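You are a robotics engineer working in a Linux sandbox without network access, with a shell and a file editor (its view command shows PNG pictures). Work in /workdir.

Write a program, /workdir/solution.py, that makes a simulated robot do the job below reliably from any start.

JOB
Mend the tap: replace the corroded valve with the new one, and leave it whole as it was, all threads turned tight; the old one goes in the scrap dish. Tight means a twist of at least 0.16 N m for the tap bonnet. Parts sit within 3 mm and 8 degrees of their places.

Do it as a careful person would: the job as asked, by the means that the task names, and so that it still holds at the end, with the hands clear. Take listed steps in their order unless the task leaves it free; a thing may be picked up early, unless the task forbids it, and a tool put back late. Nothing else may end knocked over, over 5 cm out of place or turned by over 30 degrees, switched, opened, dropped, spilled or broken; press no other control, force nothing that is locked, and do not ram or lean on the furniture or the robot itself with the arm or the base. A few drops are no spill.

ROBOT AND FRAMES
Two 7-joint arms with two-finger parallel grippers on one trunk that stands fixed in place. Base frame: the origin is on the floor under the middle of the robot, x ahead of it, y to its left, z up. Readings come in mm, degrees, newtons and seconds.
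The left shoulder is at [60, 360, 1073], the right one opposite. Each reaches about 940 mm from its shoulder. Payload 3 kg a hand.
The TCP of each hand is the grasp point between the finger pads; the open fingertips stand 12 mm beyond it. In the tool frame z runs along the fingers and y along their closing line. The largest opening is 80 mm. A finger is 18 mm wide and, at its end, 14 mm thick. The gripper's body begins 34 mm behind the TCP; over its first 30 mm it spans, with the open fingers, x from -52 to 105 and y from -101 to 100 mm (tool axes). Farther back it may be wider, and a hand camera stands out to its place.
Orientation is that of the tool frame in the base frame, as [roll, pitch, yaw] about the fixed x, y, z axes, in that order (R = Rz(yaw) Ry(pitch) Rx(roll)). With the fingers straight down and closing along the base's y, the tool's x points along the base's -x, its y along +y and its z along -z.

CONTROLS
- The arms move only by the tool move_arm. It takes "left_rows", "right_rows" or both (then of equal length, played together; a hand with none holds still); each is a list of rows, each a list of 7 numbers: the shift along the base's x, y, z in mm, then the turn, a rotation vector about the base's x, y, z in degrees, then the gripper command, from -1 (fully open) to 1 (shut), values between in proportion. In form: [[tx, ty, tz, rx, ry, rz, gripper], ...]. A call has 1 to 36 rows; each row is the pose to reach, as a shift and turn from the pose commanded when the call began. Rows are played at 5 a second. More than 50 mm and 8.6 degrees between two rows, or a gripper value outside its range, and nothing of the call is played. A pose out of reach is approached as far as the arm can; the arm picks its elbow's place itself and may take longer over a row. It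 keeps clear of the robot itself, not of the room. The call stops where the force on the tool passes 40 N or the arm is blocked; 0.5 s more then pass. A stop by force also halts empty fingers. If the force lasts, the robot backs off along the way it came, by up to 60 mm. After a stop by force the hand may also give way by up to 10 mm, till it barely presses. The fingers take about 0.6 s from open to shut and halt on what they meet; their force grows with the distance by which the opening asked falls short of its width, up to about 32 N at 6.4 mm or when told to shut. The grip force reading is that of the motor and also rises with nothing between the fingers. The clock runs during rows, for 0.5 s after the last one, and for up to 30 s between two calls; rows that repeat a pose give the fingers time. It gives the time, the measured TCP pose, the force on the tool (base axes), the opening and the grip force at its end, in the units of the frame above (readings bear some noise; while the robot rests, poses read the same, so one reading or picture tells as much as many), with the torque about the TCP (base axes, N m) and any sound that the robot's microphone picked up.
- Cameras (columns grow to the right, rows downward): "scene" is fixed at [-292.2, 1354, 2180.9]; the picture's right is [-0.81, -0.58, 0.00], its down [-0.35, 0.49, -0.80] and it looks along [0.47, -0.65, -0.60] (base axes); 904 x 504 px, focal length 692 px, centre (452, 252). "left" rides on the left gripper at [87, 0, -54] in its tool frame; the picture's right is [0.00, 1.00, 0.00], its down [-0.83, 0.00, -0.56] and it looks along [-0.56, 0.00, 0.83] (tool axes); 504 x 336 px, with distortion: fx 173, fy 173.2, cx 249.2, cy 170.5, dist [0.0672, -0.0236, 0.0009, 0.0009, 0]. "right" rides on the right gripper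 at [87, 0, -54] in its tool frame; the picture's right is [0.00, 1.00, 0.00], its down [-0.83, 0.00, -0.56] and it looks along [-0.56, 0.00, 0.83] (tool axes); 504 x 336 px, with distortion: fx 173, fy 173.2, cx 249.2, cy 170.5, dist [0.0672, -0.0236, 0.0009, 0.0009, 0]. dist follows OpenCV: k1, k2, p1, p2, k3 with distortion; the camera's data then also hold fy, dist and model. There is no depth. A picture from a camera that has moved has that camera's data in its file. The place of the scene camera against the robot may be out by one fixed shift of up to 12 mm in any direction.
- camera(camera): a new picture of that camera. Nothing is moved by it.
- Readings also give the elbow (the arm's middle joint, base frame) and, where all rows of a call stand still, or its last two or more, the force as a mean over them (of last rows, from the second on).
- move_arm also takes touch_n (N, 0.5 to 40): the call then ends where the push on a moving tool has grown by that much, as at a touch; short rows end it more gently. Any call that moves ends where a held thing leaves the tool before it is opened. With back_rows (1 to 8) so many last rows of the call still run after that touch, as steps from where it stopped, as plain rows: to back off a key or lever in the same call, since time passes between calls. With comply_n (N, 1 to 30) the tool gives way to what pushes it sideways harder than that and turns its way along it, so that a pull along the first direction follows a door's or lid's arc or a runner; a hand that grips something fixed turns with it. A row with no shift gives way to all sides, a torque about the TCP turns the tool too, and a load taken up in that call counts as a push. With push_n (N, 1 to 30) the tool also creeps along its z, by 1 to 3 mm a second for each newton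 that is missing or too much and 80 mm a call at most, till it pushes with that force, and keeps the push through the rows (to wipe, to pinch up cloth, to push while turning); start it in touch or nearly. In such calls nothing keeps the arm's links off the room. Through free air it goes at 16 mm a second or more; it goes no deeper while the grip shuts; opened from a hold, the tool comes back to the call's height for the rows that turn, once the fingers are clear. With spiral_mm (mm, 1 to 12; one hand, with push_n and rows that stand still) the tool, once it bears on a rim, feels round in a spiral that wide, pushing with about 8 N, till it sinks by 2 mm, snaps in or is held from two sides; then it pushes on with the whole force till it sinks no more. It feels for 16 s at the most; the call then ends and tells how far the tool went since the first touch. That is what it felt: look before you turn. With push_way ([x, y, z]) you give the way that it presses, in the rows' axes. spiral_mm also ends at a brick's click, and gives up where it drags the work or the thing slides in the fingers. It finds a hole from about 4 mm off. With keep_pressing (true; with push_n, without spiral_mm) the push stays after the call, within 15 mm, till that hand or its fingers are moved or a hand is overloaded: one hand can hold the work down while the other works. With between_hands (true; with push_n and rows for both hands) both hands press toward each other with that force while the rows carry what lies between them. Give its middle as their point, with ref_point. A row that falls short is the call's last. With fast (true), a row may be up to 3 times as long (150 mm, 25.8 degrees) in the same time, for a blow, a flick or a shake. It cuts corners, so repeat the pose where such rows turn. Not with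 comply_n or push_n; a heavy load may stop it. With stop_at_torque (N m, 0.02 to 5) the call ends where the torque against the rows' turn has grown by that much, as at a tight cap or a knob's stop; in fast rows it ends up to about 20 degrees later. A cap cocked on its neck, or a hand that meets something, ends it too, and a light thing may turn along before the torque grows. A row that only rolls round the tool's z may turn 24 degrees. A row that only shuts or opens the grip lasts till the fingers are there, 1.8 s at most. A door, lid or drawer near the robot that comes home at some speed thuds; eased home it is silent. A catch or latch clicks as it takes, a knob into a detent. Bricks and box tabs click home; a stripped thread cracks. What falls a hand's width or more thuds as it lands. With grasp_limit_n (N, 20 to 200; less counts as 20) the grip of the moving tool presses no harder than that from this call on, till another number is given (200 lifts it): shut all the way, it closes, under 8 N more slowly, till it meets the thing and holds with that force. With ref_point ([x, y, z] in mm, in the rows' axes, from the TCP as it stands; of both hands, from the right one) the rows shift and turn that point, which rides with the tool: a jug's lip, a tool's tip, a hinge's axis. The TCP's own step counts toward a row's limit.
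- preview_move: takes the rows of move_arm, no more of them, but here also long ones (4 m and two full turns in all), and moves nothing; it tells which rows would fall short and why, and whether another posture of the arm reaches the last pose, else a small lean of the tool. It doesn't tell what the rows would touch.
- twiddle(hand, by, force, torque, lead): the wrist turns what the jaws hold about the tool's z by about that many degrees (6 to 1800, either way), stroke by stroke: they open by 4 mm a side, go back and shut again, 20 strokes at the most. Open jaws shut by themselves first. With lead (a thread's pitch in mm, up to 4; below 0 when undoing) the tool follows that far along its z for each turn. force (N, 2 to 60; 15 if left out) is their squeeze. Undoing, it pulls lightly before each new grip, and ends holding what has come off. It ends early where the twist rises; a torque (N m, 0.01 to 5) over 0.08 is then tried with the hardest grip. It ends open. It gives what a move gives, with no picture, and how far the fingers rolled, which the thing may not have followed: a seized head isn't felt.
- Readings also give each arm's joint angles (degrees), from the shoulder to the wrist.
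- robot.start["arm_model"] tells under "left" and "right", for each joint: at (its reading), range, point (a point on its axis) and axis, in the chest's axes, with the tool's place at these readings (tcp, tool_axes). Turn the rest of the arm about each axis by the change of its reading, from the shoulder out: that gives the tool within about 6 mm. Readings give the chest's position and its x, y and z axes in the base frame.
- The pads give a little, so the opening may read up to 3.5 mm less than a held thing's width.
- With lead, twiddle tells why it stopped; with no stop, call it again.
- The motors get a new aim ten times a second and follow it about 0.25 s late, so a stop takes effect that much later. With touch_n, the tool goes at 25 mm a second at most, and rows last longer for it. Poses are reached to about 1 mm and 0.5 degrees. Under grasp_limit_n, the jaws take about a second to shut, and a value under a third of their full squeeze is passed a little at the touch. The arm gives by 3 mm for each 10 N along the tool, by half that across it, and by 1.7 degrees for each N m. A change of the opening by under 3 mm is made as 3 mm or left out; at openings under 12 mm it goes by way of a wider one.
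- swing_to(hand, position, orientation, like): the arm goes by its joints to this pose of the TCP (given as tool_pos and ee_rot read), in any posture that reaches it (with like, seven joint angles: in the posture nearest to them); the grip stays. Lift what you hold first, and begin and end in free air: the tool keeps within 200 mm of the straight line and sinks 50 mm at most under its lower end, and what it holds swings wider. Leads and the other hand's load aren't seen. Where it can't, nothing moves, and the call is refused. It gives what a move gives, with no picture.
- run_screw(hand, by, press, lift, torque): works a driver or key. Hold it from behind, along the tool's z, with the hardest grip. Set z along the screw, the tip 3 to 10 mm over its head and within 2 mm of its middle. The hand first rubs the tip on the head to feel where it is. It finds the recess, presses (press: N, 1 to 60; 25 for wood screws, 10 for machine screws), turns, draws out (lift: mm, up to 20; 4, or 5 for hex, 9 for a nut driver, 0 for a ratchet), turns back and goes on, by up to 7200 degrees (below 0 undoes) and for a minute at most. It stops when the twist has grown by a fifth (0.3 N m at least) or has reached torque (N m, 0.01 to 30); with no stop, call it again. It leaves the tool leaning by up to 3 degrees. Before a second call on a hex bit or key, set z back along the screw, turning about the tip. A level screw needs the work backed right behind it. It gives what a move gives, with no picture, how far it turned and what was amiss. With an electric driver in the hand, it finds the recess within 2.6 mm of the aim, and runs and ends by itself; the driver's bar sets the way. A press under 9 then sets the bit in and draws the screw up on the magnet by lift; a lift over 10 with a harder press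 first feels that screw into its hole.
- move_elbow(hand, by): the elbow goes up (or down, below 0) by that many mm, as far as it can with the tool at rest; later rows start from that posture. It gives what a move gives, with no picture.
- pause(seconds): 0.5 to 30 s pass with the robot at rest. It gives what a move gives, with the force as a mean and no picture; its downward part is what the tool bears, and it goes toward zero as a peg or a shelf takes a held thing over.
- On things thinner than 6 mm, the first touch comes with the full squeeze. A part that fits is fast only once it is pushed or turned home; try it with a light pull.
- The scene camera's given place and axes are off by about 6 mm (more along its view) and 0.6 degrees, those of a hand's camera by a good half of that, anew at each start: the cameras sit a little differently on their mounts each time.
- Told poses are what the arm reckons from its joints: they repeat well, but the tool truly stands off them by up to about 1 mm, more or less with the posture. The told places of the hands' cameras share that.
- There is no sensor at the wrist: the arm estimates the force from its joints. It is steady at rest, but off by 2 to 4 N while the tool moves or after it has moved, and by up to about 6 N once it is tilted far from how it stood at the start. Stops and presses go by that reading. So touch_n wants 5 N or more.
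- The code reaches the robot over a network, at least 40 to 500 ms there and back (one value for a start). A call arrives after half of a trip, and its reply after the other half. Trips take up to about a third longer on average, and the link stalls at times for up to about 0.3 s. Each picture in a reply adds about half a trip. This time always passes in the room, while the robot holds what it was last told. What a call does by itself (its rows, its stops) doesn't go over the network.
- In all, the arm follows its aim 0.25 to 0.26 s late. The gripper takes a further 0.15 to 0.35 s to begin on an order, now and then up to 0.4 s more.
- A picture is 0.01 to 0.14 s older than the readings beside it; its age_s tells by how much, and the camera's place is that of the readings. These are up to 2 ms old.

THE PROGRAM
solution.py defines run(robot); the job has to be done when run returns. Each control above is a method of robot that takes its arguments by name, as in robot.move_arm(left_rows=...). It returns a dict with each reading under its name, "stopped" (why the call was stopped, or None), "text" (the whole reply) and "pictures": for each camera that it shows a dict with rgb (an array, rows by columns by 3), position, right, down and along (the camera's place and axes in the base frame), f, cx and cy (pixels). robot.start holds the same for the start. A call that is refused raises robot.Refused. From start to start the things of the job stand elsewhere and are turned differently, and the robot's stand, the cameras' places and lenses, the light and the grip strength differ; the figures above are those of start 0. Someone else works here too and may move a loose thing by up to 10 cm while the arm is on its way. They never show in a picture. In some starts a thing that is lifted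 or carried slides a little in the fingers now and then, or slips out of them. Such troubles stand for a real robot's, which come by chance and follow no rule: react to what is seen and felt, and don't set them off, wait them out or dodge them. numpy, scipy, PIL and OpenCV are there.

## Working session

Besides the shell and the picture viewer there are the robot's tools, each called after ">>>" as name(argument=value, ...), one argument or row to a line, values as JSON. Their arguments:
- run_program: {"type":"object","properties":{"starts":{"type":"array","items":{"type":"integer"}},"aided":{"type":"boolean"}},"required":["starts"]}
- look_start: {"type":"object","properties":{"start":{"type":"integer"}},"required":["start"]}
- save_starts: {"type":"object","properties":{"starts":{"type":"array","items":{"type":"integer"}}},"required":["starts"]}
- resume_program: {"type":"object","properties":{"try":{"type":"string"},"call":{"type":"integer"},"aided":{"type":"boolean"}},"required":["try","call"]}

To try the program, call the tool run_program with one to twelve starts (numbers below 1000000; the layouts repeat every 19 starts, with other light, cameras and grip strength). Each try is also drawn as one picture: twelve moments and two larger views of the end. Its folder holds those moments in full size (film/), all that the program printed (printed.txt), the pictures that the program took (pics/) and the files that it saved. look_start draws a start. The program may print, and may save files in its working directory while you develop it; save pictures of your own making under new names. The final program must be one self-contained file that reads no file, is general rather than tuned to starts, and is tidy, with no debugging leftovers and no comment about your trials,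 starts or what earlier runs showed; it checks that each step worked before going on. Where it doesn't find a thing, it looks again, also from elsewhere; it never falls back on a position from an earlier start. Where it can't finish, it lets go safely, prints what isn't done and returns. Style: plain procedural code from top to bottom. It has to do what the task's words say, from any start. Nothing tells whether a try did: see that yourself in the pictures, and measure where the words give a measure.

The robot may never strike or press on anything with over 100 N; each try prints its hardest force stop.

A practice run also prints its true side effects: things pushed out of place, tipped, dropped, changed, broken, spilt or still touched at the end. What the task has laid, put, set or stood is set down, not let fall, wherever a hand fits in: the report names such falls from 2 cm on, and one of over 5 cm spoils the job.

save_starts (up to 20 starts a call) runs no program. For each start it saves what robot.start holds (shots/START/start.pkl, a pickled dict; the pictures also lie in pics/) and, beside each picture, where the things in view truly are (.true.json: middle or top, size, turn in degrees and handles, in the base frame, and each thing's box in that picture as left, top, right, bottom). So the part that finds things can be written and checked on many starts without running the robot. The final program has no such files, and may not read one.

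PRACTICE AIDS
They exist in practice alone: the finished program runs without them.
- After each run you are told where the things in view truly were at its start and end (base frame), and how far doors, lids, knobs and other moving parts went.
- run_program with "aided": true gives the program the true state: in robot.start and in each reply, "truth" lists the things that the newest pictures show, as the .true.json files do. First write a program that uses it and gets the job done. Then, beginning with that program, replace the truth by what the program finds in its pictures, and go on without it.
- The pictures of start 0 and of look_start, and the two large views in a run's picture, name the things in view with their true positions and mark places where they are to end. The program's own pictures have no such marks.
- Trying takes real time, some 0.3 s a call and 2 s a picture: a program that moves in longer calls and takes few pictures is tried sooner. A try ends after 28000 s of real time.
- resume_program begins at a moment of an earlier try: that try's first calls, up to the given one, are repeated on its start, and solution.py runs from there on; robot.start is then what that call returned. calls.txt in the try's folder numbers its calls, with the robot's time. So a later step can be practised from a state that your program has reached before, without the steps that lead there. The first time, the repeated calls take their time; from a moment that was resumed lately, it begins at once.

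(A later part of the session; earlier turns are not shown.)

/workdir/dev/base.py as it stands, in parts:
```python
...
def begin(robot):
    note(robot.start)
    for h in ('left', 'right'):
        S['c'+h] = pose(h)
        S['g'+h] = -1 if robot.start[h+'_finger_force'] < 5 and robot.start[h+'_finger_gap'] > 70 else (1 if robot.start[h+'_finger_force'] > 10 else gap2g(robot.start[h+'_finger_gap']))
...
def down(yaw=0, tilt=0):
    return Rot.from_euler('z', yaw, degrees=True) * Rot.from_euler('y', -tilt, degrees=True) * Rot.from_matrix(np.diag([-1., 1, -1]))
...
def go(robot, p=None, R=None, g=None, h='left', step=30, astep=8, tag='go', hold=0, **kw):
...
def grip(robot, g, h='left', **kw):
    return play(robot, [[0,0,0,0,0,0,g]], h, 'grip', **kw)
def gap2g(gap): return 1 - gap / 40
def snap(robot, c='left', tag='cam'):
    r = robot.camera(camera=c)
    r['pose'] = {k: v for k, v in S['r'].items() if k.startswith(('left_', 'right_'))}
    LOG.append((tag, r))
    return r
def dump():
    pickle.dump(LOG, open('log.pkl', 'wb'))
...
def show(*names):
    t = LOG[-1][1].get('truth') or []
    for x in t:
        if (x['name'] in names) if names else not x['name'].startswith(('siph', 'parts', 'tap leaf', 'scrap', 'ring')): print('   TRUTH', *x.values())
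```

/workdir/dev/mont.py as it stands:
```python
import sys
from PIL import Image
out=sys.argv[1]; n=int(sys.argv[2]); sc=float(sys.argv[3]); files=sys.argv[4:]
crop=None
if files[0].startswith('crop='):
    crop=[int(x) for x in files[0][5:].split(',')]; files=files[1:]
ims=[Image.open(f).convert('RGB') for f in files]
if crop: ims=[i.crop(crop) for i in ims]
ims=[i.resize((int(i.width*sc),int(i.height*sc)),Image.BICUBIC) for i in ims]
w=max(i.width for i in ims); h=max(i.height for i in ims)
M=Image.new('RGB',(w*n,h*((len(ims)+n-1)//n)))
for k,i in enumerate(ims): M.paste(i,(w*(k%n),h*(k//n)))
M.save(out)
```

```bash
cd /workdir; ls runs/007_start7/pics; tail -5 runs/007_start7/calls.txt; python3 dev/mont.py pics/a.png 1 2 runs/007_start7/pics/0[1-9]*left.png runs/007_start7/pics/0[1-9]*scene.png
```

```text
000_left.json
000_left.png
000_right.json
000_right.png
000_scene.json
000_scene.png
075_left.json
075_left.png
076_scene.json
076_scene.png
54 95.3 s move_arm
55 96.4 s move_arm
56 99.3 s move_arm
57 99.5 s camera
58 99.8 s camera
```

View /workdir/runs/007_start7/film.png

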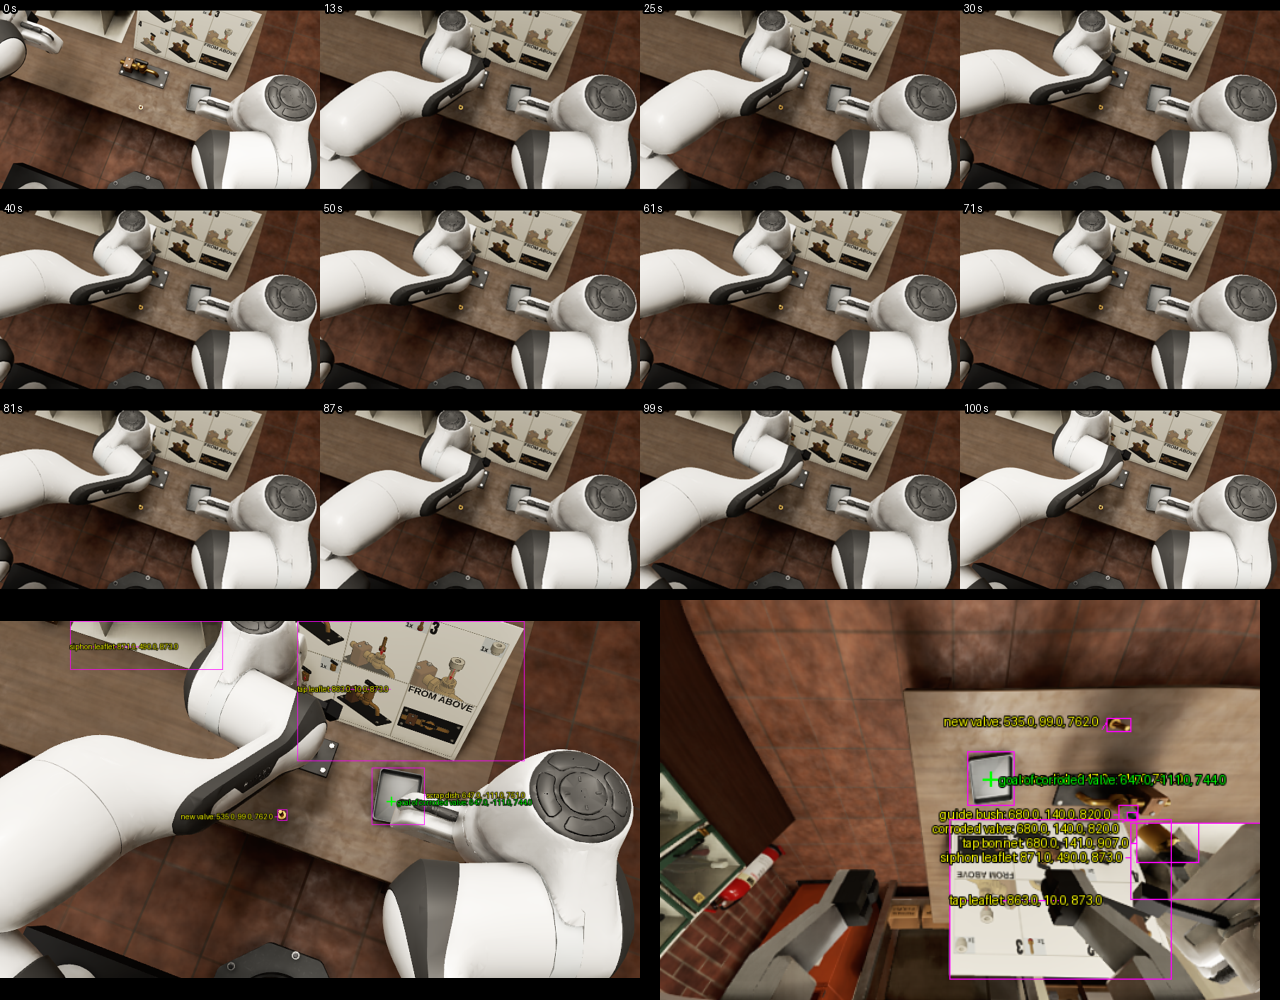

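```bash
cd /workdir; cat > dev/e4.py <<'EOF'
def run(robot):
    begin(robot)
    c = np.array([680., 140.])
    try:
        snap(robot)
        go(robot, [600, 240, 933], down(0)); snap(robot)
        go(robot, [600, 240, 810], hold=2); snap(robot)
        go(robot, [600, 240, 790], touch_n=6, step=2, tag='set'); show()
        grip(robot, -1); snap(robot); show()
        go(robot, [600, 240, 880], hold=1); snap(robot)
        go(robot, [*c, 880], hold=2); snap(robot)
        go(robot, [*c, 860], down(45), hold=2); snap(robot)
        go(robot, [c[0]-10, c[1], 835], down(0, 30), hold=2); snap(robot)
        go(robot, [*c, 860], down(0), hold=0)
        go(robot, [*c, 829], down(0), g=gap2g(40), hold=2); snap(robot)
        grip(robot, 1); snap(robot); show()
        go(robot, [*c, 870], touch_n=10, step=5); snap(robot); show()
        go(robot, [600, 170, 870])
        go(robot, [600, 170, 775], hold=2); snap(robot); show()
        go(robot, [600, 170, 750], touch_n=6, step=2, tag='set'); show()
        grip(robot, gap2g(50)); snap(robot); show()
        go(robot, [600, 170, 800], hold=1); snap(robot)
        go(robot, [600, 170, 880])
        go(robot, [*c, 880])
        go(robot, [*c, 838], g=gap2g(40), hold=2); snap(robot)
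        grip(robot, 1); snap(robot); show()
        go(robot, [*c, 880], touch_n=10, step=5); snap(robot); show()
    finally:
        dump()
EOF
cat dev/base.py dev/e4.py > solution.py
```

```text
(no output)
```

>>> resume_program(
  try="007_start7",
  call=56,
  aided=true,
)

```text
start 7: the program crashed; ended at 128 s after 27 calls; force stops 2, the hardest at 43 N; side effects: none; picture: runs/008_start7/film.png
truly, at the start (base frame, mm): new valve middle [535.0, 99.0, 762.0], turned -25.0 degrees; tap bonnet middle [680.0, 140.0, 842.0], turned -90.0 degrees; scrap top [647.0, -111.0, 744.0], turned -171.0 degrees; scrap dish middle [647.0, -111.0, 751.0], turned -171.0 degrees
truly, at the end (base frame, mm): new valve middle [535.0, 99.0, 762.0], turned -25.0 degrees; guide bush middle [680.0, 140.0, 820.0], turned -90.0 degrees; tap bonnet middle [600.0, 240.0, 772.0], turned 0.0 degrees; corroded valve middle [680.0, 140.0, 820.0], turned -90.0 degrees; scrap top [647.0, -111.0, 744.0], turned -171.0 degrees; tap leaflet middle [863.0, 10.0, 873.0], turned -91.0 degrees; scrap dish middle [647.0, -111.0, 751.0], turned -171.0 degrees; siphon leaflet middle [871.0, 490.0, 873.0], turned 90.0 degrees
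 [-0.7, 0.0, 1.1] T [0.28, -0.05, 0.41] gap 25.9 33.2 stopped in r
      ["stopped in row 3 (left hand): the force on the tool changed by as much as was asked; the commanded pose now lies on the row's line, as far along as the tool got"]
   TRUTH new valve [535.0, 99.0, 762.0] [17.0, 17.0, 44.0] -25.0 0 [740.0, 784.0]
   TRUTH guide bush [680.0, 140.0, 820.0] [24.0, 24.0, 19.0] -90.0 0 [811.0, 830.0]
   TRUTH tap bonnet [600.0, 240.0, 772.0] [52.0, 36.0, 64.0] 0.0 0 [740.0, 804.0]
   TRUTH corroded valve [680.0, 140.0, 820.0] [17.0, 17.0, 44.0] -90.0 0 [798.0, 842.0]
go      t 126.8 pos [679.5, 139.9, 829.2] err [0. 0. 0.] rot [-179.8, 0.9, 179.9] F [2.7, -0.4, -2.7] T [-0.54, 0.03, -0.23] gap 25.9 34.0 stopped in r
      ['stops so far: 1, the hardest at 43 N', 'stopped in row 2 (left hand): the force on the tool passed its limit at 43 N (the readings are from after the stop); the commanded pose is now the measured one']
go      t 127.9 pos [678.7, 140.2, 829.4] err [0. 0. 0.] rot [-179.6, 2.9, -179.9] F [4.0, -0.6, -1.0] T [0.36, 0.01, 0.24] gap 25.9 34.0 stopped in r
      ['stops so far: 2, the hardest at 43 N', 'stopped in row 2 (left hand): the force on the tool passed its limit at 41 N (the readings are from after the stop); the commanded pose is now the measured one']
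   TRUTH new valve [535.0, 99.0, 762.0] [17.0, 17.0, 44.0] -25.0 0 [740.0, 784.0]
   TRUTH guide bush [680.0, 140.0, 820.0] [24.0, 24.0, 19.0] -90.0 0 [811.0, 830.0]
   TRUTH tap bonnet [600.0, 240.0, 772.0] [52.0, 36.0, 64.0] 0.0 0 [740.0, 804.0]
   TRUTH corroded valve [680.0, 140.0, 820.0] [17.0, 17.0, 44.0] -90.0 0 [798.0, 842.0]
Traceback (most recent call last):
  File "solution.py", line 82, in run
    go(robot, [600, 170, 750], touch_n=6, step=2, tag='set'); show()
    ~~^^^^^^^^^^^^^^^^^^^^^^^^^^^^^^^^^^^^^^^^^^^^^^^^^^^^^^
  File "solution.py", line 41, in go
    return play(robot, rows, h, tag, **kw)
  File "solution.py", line 27, in play
    r = robot.move_arm(**{h+'_rows': [[float(x) for x in r] for r in rows]}, **kw)
Refused: the rows must be a list of 1 to 36 entries
```

```bash
cd /workdir; cut -c1-200 runs/008_start7/printed.txt | grep -v 'new valve'; python3 dev/mont.py pics/a.png 4 1 runs/008_start7/pics/*left.png
```

```text
        t 99.3 pos [680.7, 140.6, 933.1] err  rot [-179.9, 0.0, -90.0] F [-0.6, -0.5, -2.2] T [-0.08, 0.01, -0.09] gap 11.9 34.4 
go      t 102.7 pos [599.2, 239.7, 933.5] err [-0.8 -0.3  0.5] rot [-180.0, -0.4, -179.8] F [-1.0, -0.5, -1.7] T [0.02, -0.16, 0.06] gap 11.9 33.8 
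go      t 105.0 pos [599.3, 239.7, 810.0] err [-0.7 -0.3  0. ] rot [179.8, -0.1, 179.9] F [-1.0, 0.1, -0.8] T [-0.08, -0.12, 0.08] gap 11.9 33.9 
set     t 107.8 pos [599.7, 239.7, 798.1] err [0. 0. 0.] rot [179.8, -0.1, 179.9] F [-1.8, 0.7, 0.5] T [-0.17, -0.03, 0.14] gap 11.9 34.5 stopped in r
      ["stopped in row 9 (left hand): the force on the tool changed by as much as was asked; the commanded pose now lies on the row's line, as far along as the tool got"]
   TRUTH tap bonnet [600.0, 240.0, 772.0] [52.0, 36.0, 64.0] 0.0 0 [740.0, 804.0]
grip    t 109.5 pos [599.7, 239.6, 798.1] err [ 0.  -0.1  0. ] rot [179.8, 0.0, 179.9] F [-1.6, 0.4, 0.8] T [-0.16, -0.02, 0.15] gap 80.0 0.0 
   TRUTH tap bonnet [600.0, 240.0, 772.0] [52.0, 36.0, 64.0] 0.0 0 [740.0, 804.0]
go      t 111.3 pos [599.3, 240.2, 880.3] err [-0.7  0.2  0.3] rot [179.8, 0.0, 179.9] F [-1.5, 0.5, -1.1] T [-0.01, -0.12, -0.18] gap 80.0 0.1 
go      t 113.7 pos [679.5, 139.8, 879.9] err [-0.5 -0.2 -0.1] rot [179.8, -0.1, 179.9] F [-1.0, 0.7, 0.9] T [-0.22, -0.01, 0.01] gap 80.0 0.0 
go      t 116.3 pos [679.4, 140.1, 859.6] err [-0.6  0.1 -0.4] rot [180.0, -0.1, -135.0] F [-0.6, 0.5, 1.2] T [-0.09, 0.01, 0.09] gap 80.0 0.1 
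go      t 119.1 pos [669.5, 139.8, 834.5] err [-0.5 -0.2 -0.5] rot [-179.9, 30.1, 180.0] F [-0.9, -0.2, 1.3] T [0.02, 0.06, 0.12] gap 80.0 0.0 
go      t 120.8 pos [679.0, 139.8, 860.1] err [-1.  -0.2  0.1] rot [-179.9, -0.1, 179.9] F [-0.2, 0.7, 0.8] T [-0.06, 0.03, -0.02] gap 80.0 0.1 
go      t 122.3 pos [679.8, 139.9, 829.0] err [-0.2 -0.1  0. ] rot [-179.9, 0.0, 179.9] F [-1.1, -0.2, 1.2] T [-0.12, -0.04, 0.08] gap 40.0 0.1 
grip    t 123.9 pos [679.8, 139.9, 829.0] err [-0.2 -0.1  0. ] rot [-179.9, 0.0, 179.9] F [-0.9, -0.5, 1.5] T [0.3, -0.05, 0.27] gap 25.9 34.6 
   TRUTH guide bush [680.0, 140.0, 820.0] [24.0, 24.0, 19.0] -90.0 0 [811.0, 830.0]
   TRUTH tap bonnet [600.0, 240.0, 772.0] [52.0, 36.0, 64.0] 0.0 0 [740.0, 804.0]
   TRUTH corroded valve [680.0, 140.0, 820.0] [17.0, 17.0, 44.0] -90.0 0 [798.0, 842.0]
go      t 125.5 pos [679.8, 139.9, 829.0] err [0. 0. 0.] rot [-179.9, 0.0, 179.9] F [-0.7, 0.0, 1.1] T [0.28, -0.05, 0.41] gap 25.9 33.2 stopped in r
      ["stopped in row 3 (left hand): the force on the tool changed by as much as was asked; the commanded pose now lies on the row's line, as far along as the tool got"]
   TRUTH guide bush [680.0, 140.0, 820.0] [24.0, 24.0, 19.0] -90.0 0 [811.0, 830.0]
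   TRUTH tap bonnet [600.0, 240.0, 772.0] [52.0, 36.0, 64.0] 0.0 0 [740.0, 804.0]
   TRUTH corroded valve [680.0, 140.0, 820.0] [17.0, 17.0, 44.0] -90.0 0 [798.0, 842.0]
go      t 126.8 pos [679.5, 139.9, 829.2] err [0. 0. 0.] rot [-179.8, 0.9, 179.9] F [2.7, -0.4, -2.7] T [-0.54, 0.03, -0.23] gap 25.9 34.0 stopped in r
      ['stops so far: 1, the hardest at 43 N', 'stopped in row 2 (left hand): the force on the tool passed its limit at 43 N (the readings are from after the stop); the commanded pose is now the measu
go      t 127.9 pos [678.7, 140.2, 829.4] err [0. 0. 0.] rot [-179.6, 2.9, -179.9] F [4.0, -0.6, -1.0] T [0.36, 0.01, 0.24] gap 25.9 34.0 stopped in r
      ['stops so far: 2, the hardest at 43 N', 'stopped in row 2 (left hand): the force on the tool passed its limit at 41 N (the readings are from after the stop); the commanded pose is now the measu
   TRUTH guide bush [680.0, 140.0, 820.0] [24.0, 24.0, 19.0] -90.0 0 [811.0, 830.0]
   TRUTH tap bonnet [600.0, 240.0, 772.0] [52.0, 36.0, 64.0] 0.0 0 [740.0, 804.0]
   TRUTH corroded valve [680.0, 140.0, 820.0] [17.0, 17.0, 44.0] -90.0 0 [798.0, 842.0]
Traceback (most recent call last):
  File "solution.py", line 82, in run
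    go(robot, [600, 170, 750], touch_n=6, step=2, tag='set'); show()
    ~~^^^^^^^^^^^^^^^^^^^^^^^^^^^^^^^^^^^^^^^^^^^^^^^^^^^^^^
  File "solution.py", line 41, in go
    return play(robot, rows, h, tag, **kw)
  File "solution.py", line 27, in play
    r = robot.move_arm(**{h+'_rows': [[float(x) for x in r] for r in rows]}, **kw)
Refused: the rows must be a list of 1 to 36 entries
```

View /workdir/pics/a.png

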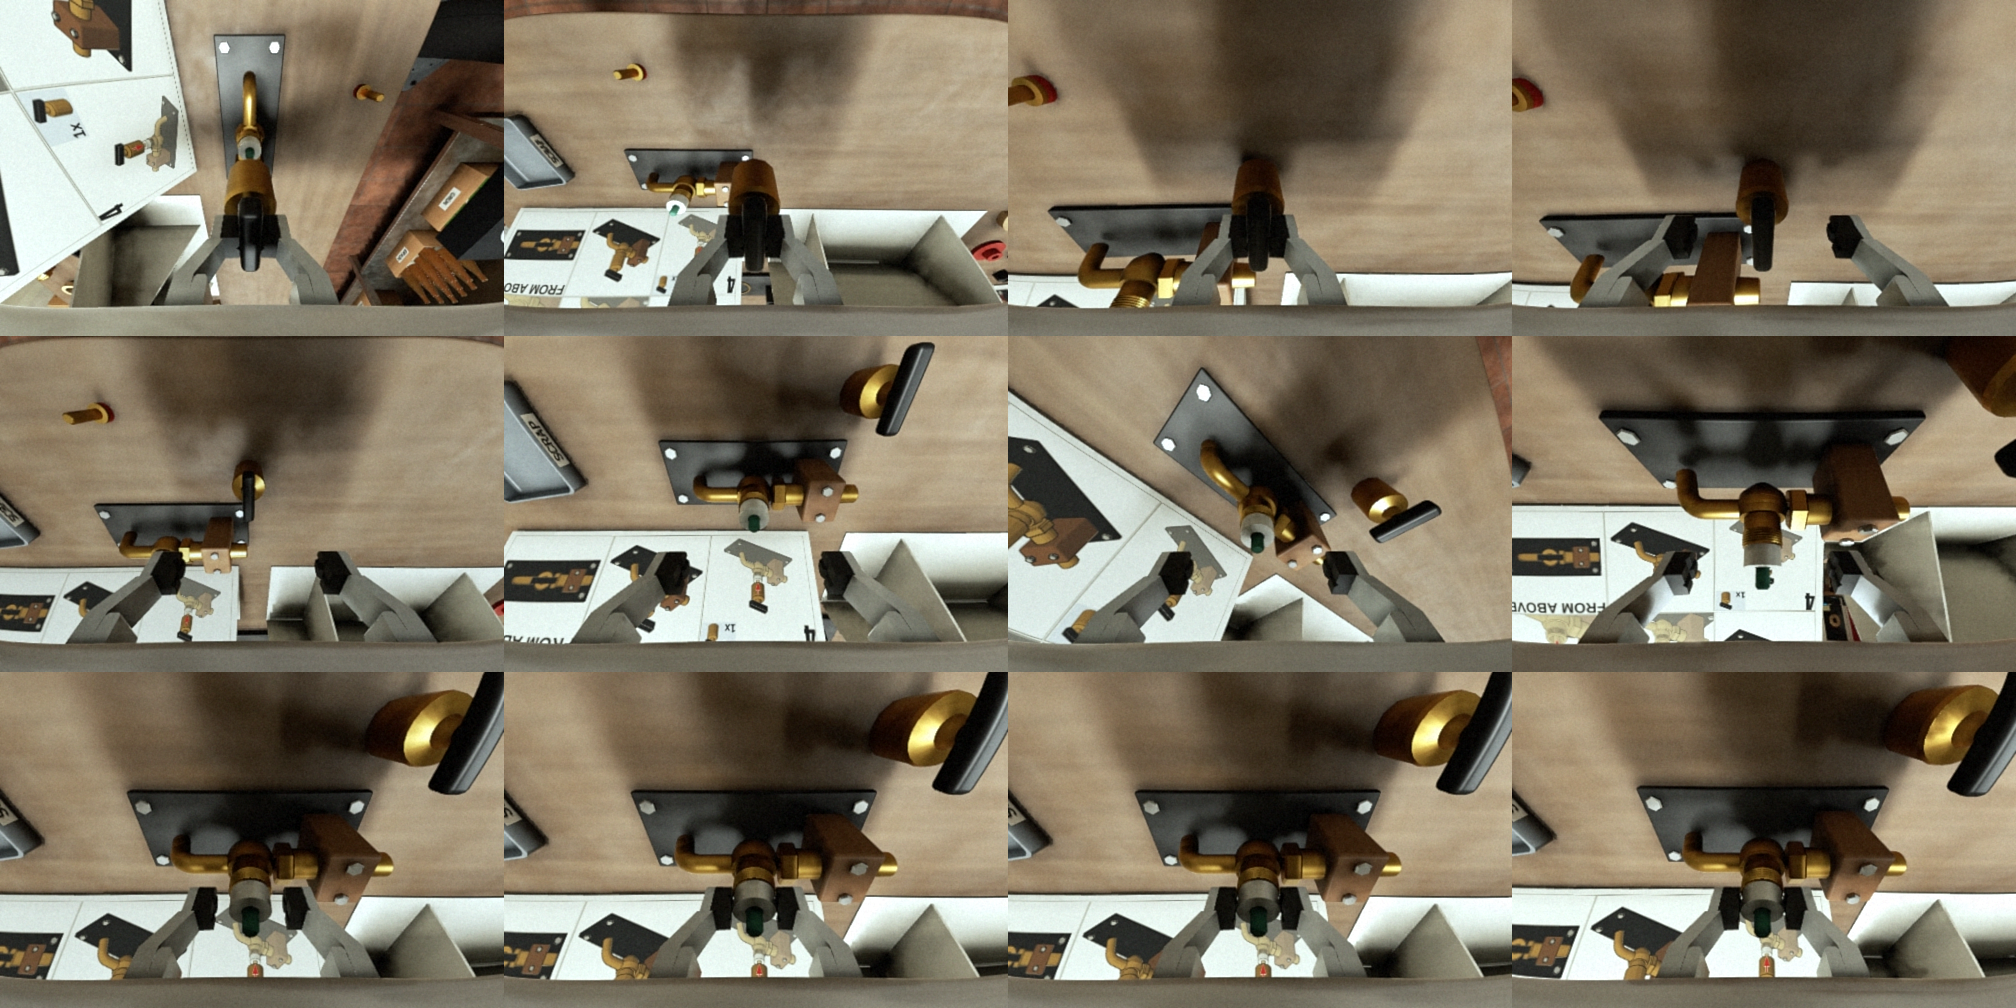

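```bash
cd /workdir; sed -n '66,80p' runs/008_start7/calls.txt; python3 dev/mont.py pics/b.png 2 6 crop=170,120,330,280 runs/008_start7/pics/0{1,2}*left.png; ls runs/008_start7/pics/*left.png;  cat > dev/e5.py <<'EOF'
def run(robot):
    begin(robot)
    c = np.array([680., 140.])
    try:
        go(robot, [*c, 834], down(0), g=gap2g(40), hold=2); snap(robot)
        grip(robot, 1); snap(robot); show()
        if go(robot, [*c, 870], touch_n=10, step=5)['stopped']: return
        snap(robot); show()
        go(robot, [580, 390, 870])
        go(robot, [580, 390, 775], hold=2); snap(robot); show()
        go(robot, [580, 390, 755], touch_n=6, step=2, tag='set'); show()
        grip(robot, gap2g(50)); snap(robot); show()
        go(robot, [580, 390, 790], hold=1); snap(robot)
        go(robot, [580, 390, 880])
        go(robot, [*c, 880])
        go(robot, [*c, 840], g=gap2g(40), hold=2); snap(robot)
        grip(robot, 1); snap(robot); show()
        if go(robot, [*c, 880], touch_n=10, step=5)['stopped']: return
        snap(robot); show()
        go(robot, [c[0]+40, c[1], 880], hold=1); snap(robot); snap(robot, 'right')
    finally:
        dump()
EOF
cat dev/base.py dev/e5.py > solution.py
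```

```text
66 111.5 s camera
67 113.7 s move_arm
68 113.9 s camera
69 116.3 s move_arm
70 116.5 s camera
71 119.1 s move_arm
72 119.3 s camera
73 120.8 s move_arm
74 122.3 s move_arm
75 122.5 s camera
76 123.9 s move_arm
77 124.1 s camera
78 125.5 s move_arm
79 125.7 s camera
80 126.8 s move_arm
runs/008_start7/pics/076_left.png
runs/008_start7/pics/078_left.png
runs/008_start7/pics/081_left.png
runs/008_start7/pics/084_left.png
runs/008_start7/pics/087_left.png
runs/008_start7/pics/089_left.png
runs/008_start7/pics/091_left.png
runs/008_start7/pics/094_left.png
runs/008_start7/pics/097_left.png
runs/008_start7/pics/099_left.png
runs/008_start7/pics/102_left.png
runs/008_start7/pics/105_left.png
Traceback (most recent call last):
  File "/workdir/dev/mont.py", line 7, in <module>
    ims=[Image.open(f).convert('RGB') for f in files]
         ~~~~~~~~~~^^^
    fp = builtins.open(filename, "rb")
FileNotFoundError: [Errno 2] No such file or directory: 'runs/008_start7/pics/01*left.png'
```

>>> resume_program(
  try="008_start7",
  call=73,
  aided=true,
)

```text
start 7: the program ran to its end; ended at 149 s after 25 calls; force stops 0; side effects: ct valve old is still touched; picture: runs/009_start7/film.png
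truly, at the start (base frame, mm): new valve middle [535.0, 99.0, 762.0], turned -25.0 degrees; tap bonnet middle [680.0, 140.0, 842.0], turned -90.0 degrees; scrap top [647.0, -111.0, 744.0], turned -171.0 degrees; scrap dish middle [647.0, -111.0, 751.0], turned -171.0 degrees
truly, at the end (base frame, mm): new valve middle [535.0, 99.0, 762.0], turned -25.0 degrees; guide bush middle [581.0, 389.0, 749.0], turned -90.0 degrees; tap bonnet middle [600.0, 240.0, 772.0], turned 0.0 degrees; corroded valve middle [720.0, 140.0, 860.0], turned -90.0 degrees; scrap top [647.0, -111.0, 744.0], turned -171.0 degrees; tap leaflet middle [863.0, 10.0, 873.0], turned -91.0 degrees; scrap dish middle [647.0, -111.0, 751.0], turned -171.0 degrees; siphon foot middle [1070.0, 240.0, 768.0], turned 90.0 degrees; siphon leaflet middle [871.0, 490.0, 873.0], turned 90.0 degrees
80.0, 0.0, -179.6] F [-0.6, 0.3, 1.3] T [-0.13, -0.08, 0.01] gap 23.0 33.9 stopped in r
      ["stopped in row 9 (left hand): the force on the tool changed by as much as was asked; the commanded pose now lies on the row's line, as far along as the tool got"]
   TRUTH new valve [535.0, 99.0, 762.0] [17.0, 17.0, 44.0] -25.0 0 [740.0, 784.0]
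   TRUTH guide bush [581.0, 390.0, 750.0] [24.0, 24.0, 19.0] -90.0 0 [740.0, 759.0]
   TRUTH tap bonnet [600.0, 240.0, 772.0] [52.0, 36.0, 64.0] 0.0 0 [740.0, 804.0]
grip    t 135.0 pos [581.3, 389.5, 763.0] err [ 0.  -0.1  0. ] rot [180.0, 0.0, -179.6] F [-0.6, 0.3, 1.3] T [-0.13, -0.08, 0.0] gap 50.0 0.2 
   TRUTH new valve [535.0, 99.0, 762.0] [17.0, 17.0, 44.0] -25.0 0 [740.0, 784.0]
   TRUTH guide bush [581.0, 389.0, 749.0] [24.0, 24.0, 19.0] -90.0 0 [740.0, 759.0]
   TRUTH tap bonnet [600.0, 240.0, 772.0] [52.0, 36.0, 64.0] 0.0 0 [740.0, 804.0]
go      t 136.4 pos [579.3, 390.5, 790.2] err [-0.7  0.5  0.2] rot [180.0, 0.0, -179.6] F [-1.2, 0.2, -0.4] T [-0.01, -0.15, 0.0] gap 50.0 0.0 
go      t 138.2 pos [579.1, 390.6, 879.5] err [-0.9  0.6 -0.5] rot [180.0, 0.1, -179.6] F [-1.3, -0.2, -0.2] T [-0.01, -0.1, 0.12] gap 50.0 0.1 
go      t 140.7 pos [678.9, 139.8, 879.1] err [-1.1 -0.2 -0.9] rot [179.8, -0.1, -179.6] F [-0.9, 1.1, 0.5] T [-0.16, 0.12, 0.03] gap 50.0 0.0 
go      t 142.2 pos [679.1, 139.9, 839.2] err [-0.9 -0.1 -0.8] rot [-180.0, 0.0, -179.6] F [-1.1, 0.6, 1.4] T [-0.1, -0.07, 0.12] gap 40.0 0.1 
grip    t 143.8 pos [679.1, 140.0, 839.4] err [-0.9  0.  -0.6] rot [179.9, 0.0, -179.6] F [-1.1, 0.9, 1.5] T [-0.09, -0.08, 0.12] gap 8.0 33.9 
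   TRUTH new valve [535.0, 99.0, 762.0] [17.0, 17.0, 44.0] -25.0 0 [740.0, 784.0]
   TRUTH tap bonnet [600.0, 240.0, 772.0] [52.0, 36.0, 64.0] 0.0 0 [740.0, 804.0]
   TRUTH corroded valve [680.0, 140.0, 820.0] [17.0, 17.0, 44.0] -90.0 0 [798.0, 842.0]
go      t 146.4 pos [679.1, 140.0, 880.0] err [-0.9  0.   0. ] rot [-180.0, 0.0, -179.6] F [-0.5, 0.6, -1.2] T [-0.11, -0.02, -0.18] gap 8.0 34.5 
   TRUTH new valve [535.0, 99.0, 762.0] [17.0, 17.0, 44.0] -25.0 0 [740.0, 784.0]
   TRUTH guide bush [581.0, 389.0, 749.0] [24.0, 24.0, 19.0] -90.0 0 [740.0, 759.0]
   TRUTH tap bonnet [600.0, 240.0, 772.0] [52.0, 36.0, 64.0] 0.0 0 [740.0, 804.0]
   TRUTH corroded valve [680.0, 140.0, 861.0] [17.0, 17.0, 44.0] -90.0 0 [838.0, 883.0]
go      t 148.0 pos [718.9, 139.9, 879.2] err [-1.1 -0.1 -0.8] rot [-180.0, 0.0, -179.6] F [-1.0, 0.5, 0.1] T [-0.11, -0.12, -0.12] gap 8.0 33.7
```

```bash
cd /workdir; cut -c1-200 runs/009_start7/printed.txt | grep -v 'new valve\|bonnet'; python3 dev/mont.py pics/a.png 4 2 crop=125,90,375,300 runs/008_start7/pics/094_left.png runs/009_start7/pics/*left.png
```

```text
        t 120.8 pos [679.1, 140.1, 860.1] err  rot [-179.9, -0.1, 179.9] F [-0.2, 0.7, 0.8] T [-0.06, 0.03, -0.02] gap 80.0 0.1 
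go      t 122.1 pos [680.4, 139.5, 834.0] err [ 0.4 -0.5  0. ] rot [-179.9, 0.0, 179.9] F [-1.5, 0.8, 1.3] T [-0.23, -0.04, 0.08] gap 40.0 0.0 
grip    t 123.7 pos [680.4, 139.6, 834.0] err [ 0.4 -0.4  0. ] rot [-179.9, 0.0, 179.9] F [-1.5, 0.7, 1.3] T [-0.22, -0.04, 0.08] gap 23.0 34.0 
   TRUTH guide bush [680.0, 140.0, 821.0] [24.0, 24.0, 19.0] -90.0 0 [811.0, 830.0]
   TRUTH corroded valve [680.0, 140.0, 820.0] [17.0, 17.0, 44.0] -90.0 0 [798.0, 842.0]
go      t 126.3 pos [680.6, 140.1, 870.4] err [0.6 0.1 0.4] rot [-179.9, 0.0, 179.9] F [-0.3, 0.1, -0.5] T [-0.04, -0.05, -0.09] gap 23.0 34.0 
   TRUTH guide bush [680.0, 140.0, 857.0] [24.0, 24.0, 19.0] -90.0 0 [847.0, 866.0]
   TRUTH corroded valve [680.0, 140.0, 820.0] [17.0, 17.0, 44.0] -90.0 0 [798.0, 842.0]
go      t 129.1 pos [579.9, 390.5, 870.1] err [-0.1  0.5  0.1] rot [180.0, 0.1, -179.6] F [-0.4, -1.5, 1.0] T [0.14, -0.1, 0.01] gap 23.0 34.0 
go      t 131.0 pos [580.2, 389.9, 775.1] err [ 0.2 -0.1  0.1] rot [180.0, 0.0, -179.6] F [-0.7, 0.8, 0.8] T [-0.08, -0.05, 0.06] gap 23.0 33.6 
   TRUTH guide bush [580.0, 390.0, 762.0] [24.0, 24.0, 19.0] -90.0 0 [752.0, 771.0]
set     t 133.8 pos [581.3, 389.6, 763.0] err [0. 0. 0.] rot [180.0, 0.0, -179.6] F [-0.6, 0.3, 1.3] T [-0.13, -0.08, 0.01] gap 23.0 33.9 stopped in r
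      ["stopped in row 9 (left hand): the force on the tool changed by as much as was asked; the commanded pose now lies on the row's line, as far along as the tool got"]
   TRUTH guide bush [581.0, 390.0, 750.0] [24.0, 24.0, 19.0] -90.0 0 [740.0, 759.0]
grip    t 135.0 pos [581.3, 389.5, 763.0] err [ 0.  -0.1  0. ] rot [180.0, 0.0, -179.6] F [-0.6, 0.3, 1.3] T [-0.13, -0.08, 0.0] gap 50.0 0.2 
   TRUTH guide bush [581.0, 389.0, 749.0] [24.0, 24.0, 19.0] -90.0 0 [740.0, 759.0]
go      t 136.4 pos [579.3, 390.5, 790.2] err [-0.7  0.5  0.2] rot [180.0, 0.0, -179.6] F [-1.2, 0.2, -0.4] T [-0.01, -0.15, 0.0] gap 50.0 0.0 
go      t 138.2 pos [579.1, 390.6, 879.5] err [-0.9  0.6 -0.5] rot [180.0, 0.1, -179.6] F [-1.3, -0.2, -0.2] T [-0.01, -0.1, 0.12] gap 50.0 0.1 
go      t 140.7 pos [678.9, 139.8, 879.1] err [-1.1 -0.2 -0.9] rot [179.8, -0.1, -179.6] F [-0.9, 1.1, 0.5] T [-0.16, 0.12, 0.03] gap 50.0 0.0 
go      t 142.2 pos [679.1, 139.9, 839.2] err [-0.9 -0.1 -0.8] rot [-180.0, 0.0, -179.6] F [-1.1, 0.6, 1.4] T [-0.1, -0.07, 0.12] gap 40.0 0.1 
grip    t 143.8 pos [679.1, 140.0, 839.4] err [-0.9  0.  -0.6] rot [179.9, 0.0, -179.6] F [-1.1, 0.9, 1.5] T [-0.09, -0.08, 0.12] gap 8.0 33.9 
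   TRUTH corroded valve [680.0, 140.0, 820.0] [17.0, 17.0, 44.0] -90.0 0 [798.0, 842.0]
go      t 146.4 pos [679.1, 140.0, 880.0] err [-0.9  0.   0. ] rot [-180.0, 0.0, -179.6] F [-0.5, 0.6, -1.2] T [-0.11, -0.02, -0.18] gap 8.0 34.5 
   TRUTH guide bush [581.0, 389.0, 749.0] [24.0, 24.0, 19.0] -90.0 0 [740.0, 759.0]
   TRUTH corroded valve [680.0, 140.0, 861.0] [17.0, 17.0, 44.0] -90.0 0 [838.0, 883.0]
go      t 148.0 pos [718.9, 139.9, 879.2] err [-1.1 -0.1 -0.8] rot [-180.0, 0.0, -179.6] F [-1.0, 0.5, 0.1] T [-0.11, -0.12, -0.12] gap 8.0 33.7 
```

View /workdir/pics/a.png

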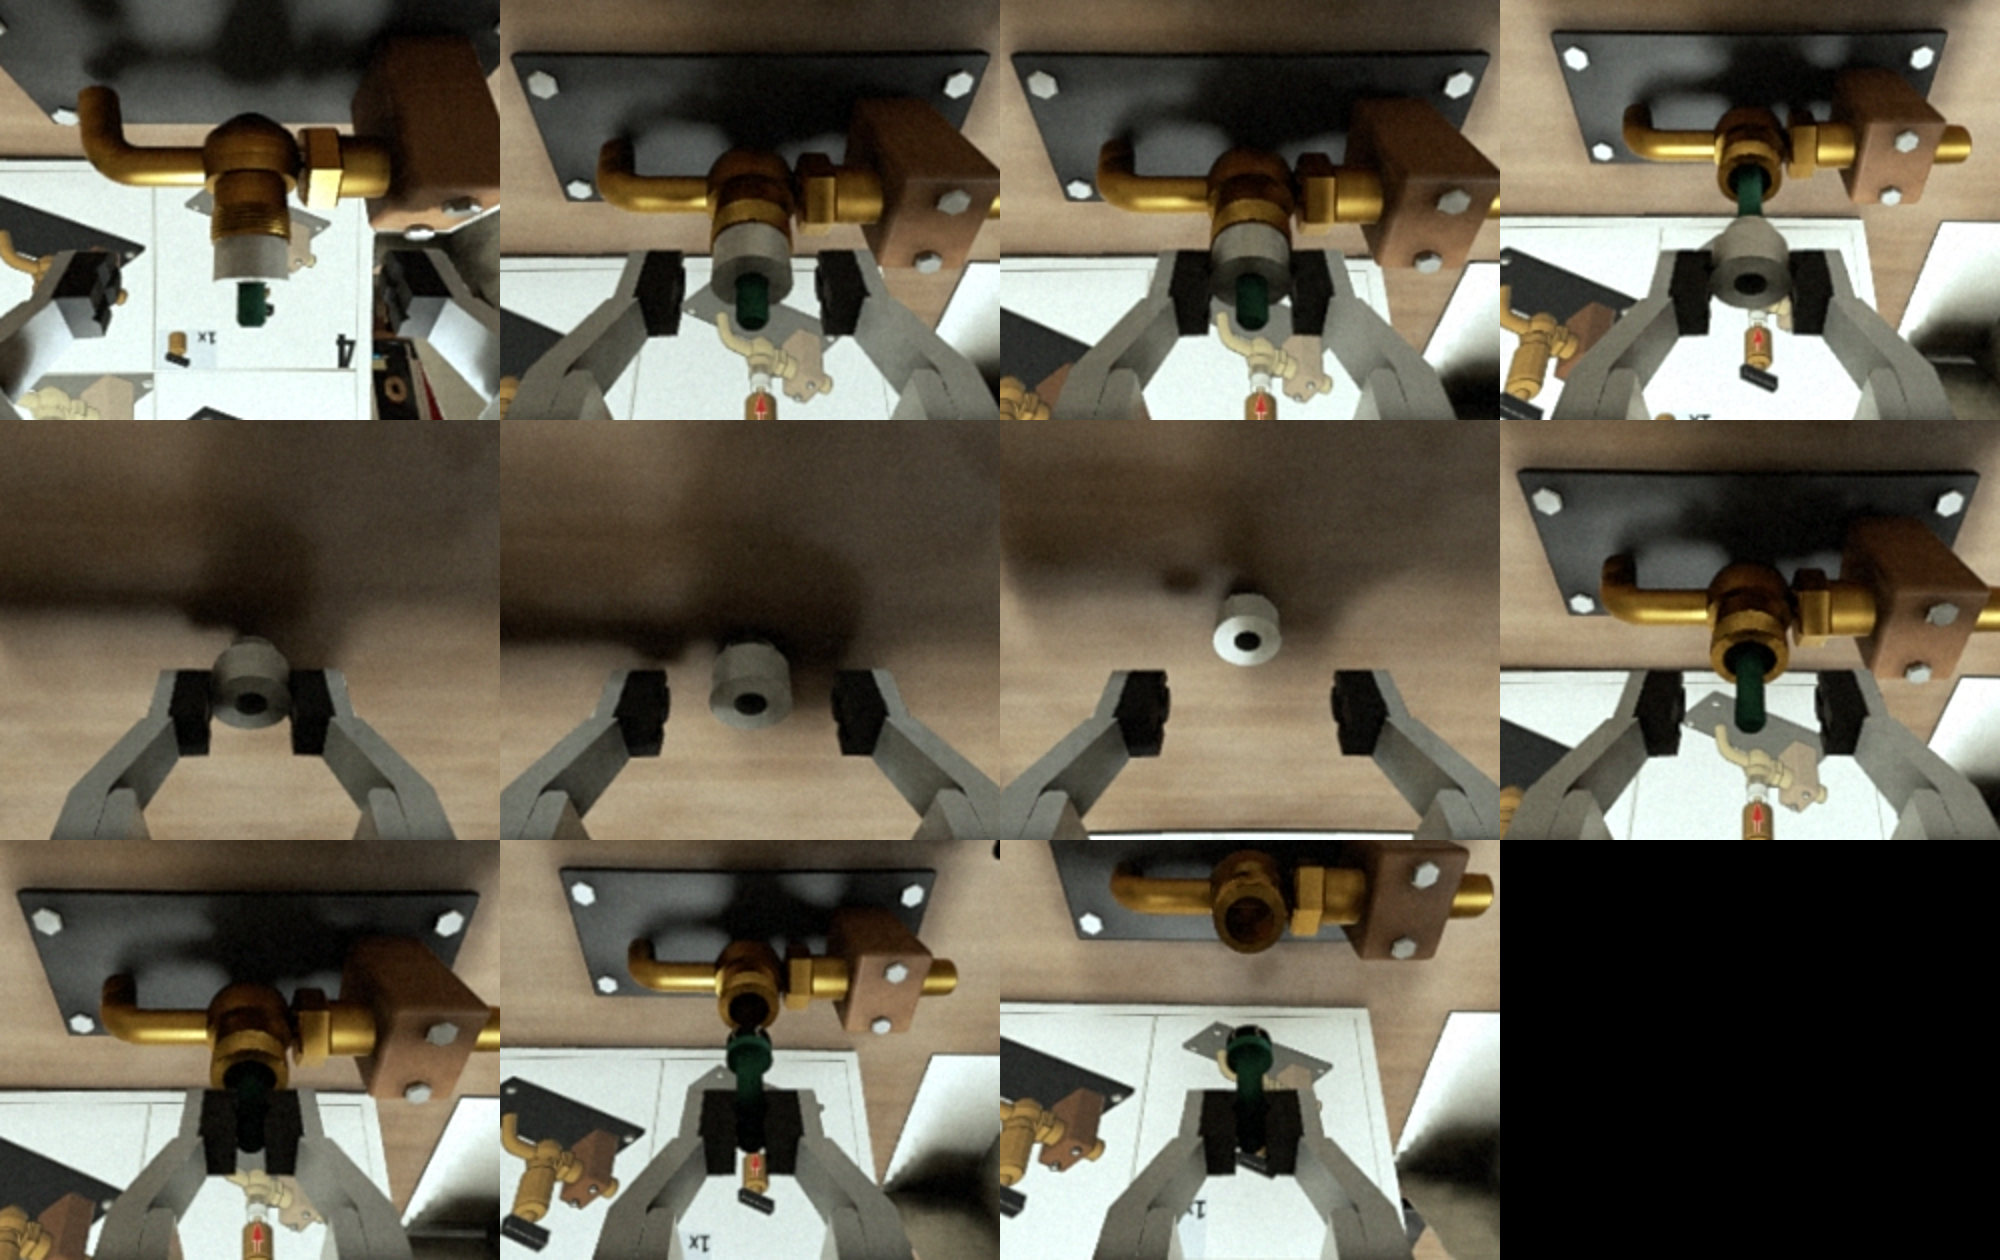

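```bash
cd /workdir; tail -3 runs/009_start7/calls.txt; cat > dev/e6.py <<'EOF'
def run(robot):
    begin(robot)
    c = np.array([680., 140.])
    try:
        go(robot, [647, -111, 880]); go(robot, [647, -111, 795]); snap(robot)
        go(robot, [647, -111, 775], touch_n=6, step=2, tag='set'); 
        grip(robot, gap2g(40)); go(robot, [647, -111, 880]); snap(robot); show('corroded valve')
        go(robot, [535, 99, 880]); snap(robot)
        go(robot, [535, 99, 810], hold=2); snap(robot)
        go(robot, [535, 99, 780], hold=2); snap(robot)
        grip(robot, 1); snap(robot)
        go(robot, [535, 99, 880]); go(robot, [*c, 880]); go(robot, [*c, 860], hold=4); snap(robot); show('new valve')
        go(robot, [*c, 830], touch_n=6, step=2, tag='set'); snap(robot); show('new valve')
        grip(robot, gap2g(40)); go(robot, [*c, 880]); snap(robot); show('new valve')
        go(robot, [581, 389, 880]); go(robot, [581, 389, 763], hold=3); grip(robot, 1)
        go(robot, [581, 389, 880]); go(robot, [*c, 880]); go(robot, [*c, 868], hold=4); snap(robot); show('guide bush')
        go(robot, [*c, 826], touch_n=6, step=2, tag='set'); snap(robot); show('guide bush', 'new valve')
        grip(robot, gap2g(50)); go(robot, [*c, 880]); snap(robot); show('guide bush')
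        go(robot, [600, 240, 880]); go(robot, [600, 240, 798], hold=3); grip(robot, 1)
        go(robot, [600, 240, 920]); go(robot, [*c, 920], down(90)); go(robot, [*c, 905], hold=4); snap(robot); show('tap bonnet')
        go(robot, [*c, 865], touch_n=6, step=2, tag='set'); snap(robot); show('tap bonnet')
    finally:
        dump()
EOF
cat dev/base.py dev/e6.py > solution.py
```

```text
96 148.0 s move_arm
97 148.2 s camera
98 148.5 s camera
```

>>> resume_program(
  try="009_start7",
  call=96,
  aided=true,
)

```text
start 7: the program ran to its end; ended at 214 s after 45 calls; force stops 0; side effects: ct bonnet is still touched; picture: runs/010_start7/film.png
truly, at the start (base frame, mm): new valve middle [535.0, 99.0, 762.0], turned -25.0 degrees; tap bonnet middle [680.0, 140.0, 842.0], turned -90.0 degrees; scrap top [647.0, -111.0, 744.0], turned -171.0 degrees; scrap dish middle [647.0, -111.0, 751.0], turned -171.0 degrees
truly, at the end (base frame, mm): tap bonnet middle [680.0, 140.0, 848.0], turned 90.0 degrees; corroded valve middle [653.0, -92.0, 766.0], turned -90.0 degrees; scrap top [647.0, -111.0, 744.0], turned -171.0 degrees; tap leaflet middle [863.0, 10.0, 873.0], turned -91.0 degrees; scrap dish middle [647.0, -111.0, 751.0], turned -171.0 degrees; siphon leaflet middle [871.0, 490.0, 873.0], turned 90.0 degrees
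 [-1.8, 1.0, 0.9] T [-0.19, -0.18, 0.15] gap 23.0 33.9 
go      t 189.9 pos [680.2, 140.7, 867.9] err [ 0.2  0.7 -0.1] rot [-180.0, 0.2, -179.9] F [-1.2, 0.2, 1.9] T [-0.15, -0.17, 0.16] gap 23.0 33.6 
   TRUTH guide bush [679.0, 141.0, 854.0] [24.0, 24.0, 19.0] -90.0 0 [845.0, 864.0]
set     t 194.9 pos [680.8, 139.9, 833.8] err [0. 0. 0.] rot [-180.0, 0.2, -179.9] F [-0.6, -0.2, 1.8] T [0.02, -0.11, 0.1] gap 23.0 34.6 stopped in r
      ["stopped in row 20 (left hand): the force on the tool changed by as much as was asked; the commanded pose now lies on the row's line, as far along as the tool got"]
   TRUTH new valve [680.0, 141.0, 820.0] [17.0, 17.0, 44.0] -24.0 0 [798.0, 842.0]
   TRUTH guide bush [680.0, 140.0, 821.0] [24.0, 24.0, 19.0] -90.0 0 [811.0, 830.0]
grip    t 196.5 pos [680.8, 139.9, 833.8] err [0. 0. 0.] rot [-180.0, 0.2, -179.9] F [-0.7, -0.3, 1.6] T [0.01, -0.09, 0.08] gap 50.0 0.0 
go      t 197.6 pos [679.6, 141.1, 880.0] err [-0.4  1.1  0. ] rot [-180.0, 0.2, -179.9] F [1.5, 0.3, -0.8] T [-0.16, 0.08, -0.07] gap 50.0 0.0 
   TRUTH guide bush [680.0, 140.0, 820.0] [24.0, 24.0, 19.0] -90.0 0 [811.0, 830.0]
go      t 199.6 pos [599.5, 240.5, 880.3] err [-0.5  0.5  0.3] rot [180.0, 0.4, 180.0] F [-0.5, -0.6, 0.4] T [0.06, -0.12, -0.05] gap 50.0 0.0 
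go      t 201.4 pos [599.1, 240.1, 798.4] err [-0.9  0.1  0.4] rot [180.0, 0.2, -179.9] F [-0.7, 0.5, 0.5] T [0.01, 0.0, 0.08] gap 50.0 0.0 
grip    t 202.9 pos [599.1, 240.1, 798.7] err [-0.9  0.1  0.7] rot [180.0, 0.2, -179.9] F [-0.4, 0.5, 1.3] T [-0.06, 0.0, 0.03] gap 11.8 34.5 
go      t 204.6 pos [599.5, 240.5, 920.1] err [-0.5  0.5  0.1] rot [180.0, 0.2, -179.9] F [-0.1, 0.9, -1.5] T [-0.15, -0.02, -0.09] gap 11.8 34.2 
go      t 207.7 pos [679.2, 140.3, 920.1] err [-0.8  0.3  0.1] rot [-180.0, 0.0, -89.8] F [-0.5, 0.4, -2.1] T [-0.14, 0.01, -0.1] gap 11.8 34.0 
go      t 209.4 pos [679.6, 140.6, 905.4] err [-0.4  0.6  0.4] rot [-180.0, 0.1, -90.0] F [0.0, -0.7, -0.4] T [-0.05, 0.06, -0.03] gap 11.8 34.2 
   TRUTH tap bonnet [680.0, 141.0, 879.0] [52.0, 36.0, 64.0] 90.0 0 [847.0, 911.0]
set     t 214.0 pos [680.1, 139.8, 874.9] err [0. 0. 0.] rot [-179.9, 0.1, -90.0] F [-0.8, -0.6, 1.4] T [-0.03, -0.08, 0.22] gap 11.7 34.3 stopped in r
      ["stopped in row 18 (left hand): the force on the tool changed by as much as was asked; the commanded pose now lies on the row's line, as far along as the tool got"]
   TRUTH tap bonnet [680.0, 140.0, 848.0] [52.0, 36.0, 64.0] 90.0 0 [816.0, 880.0]
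```

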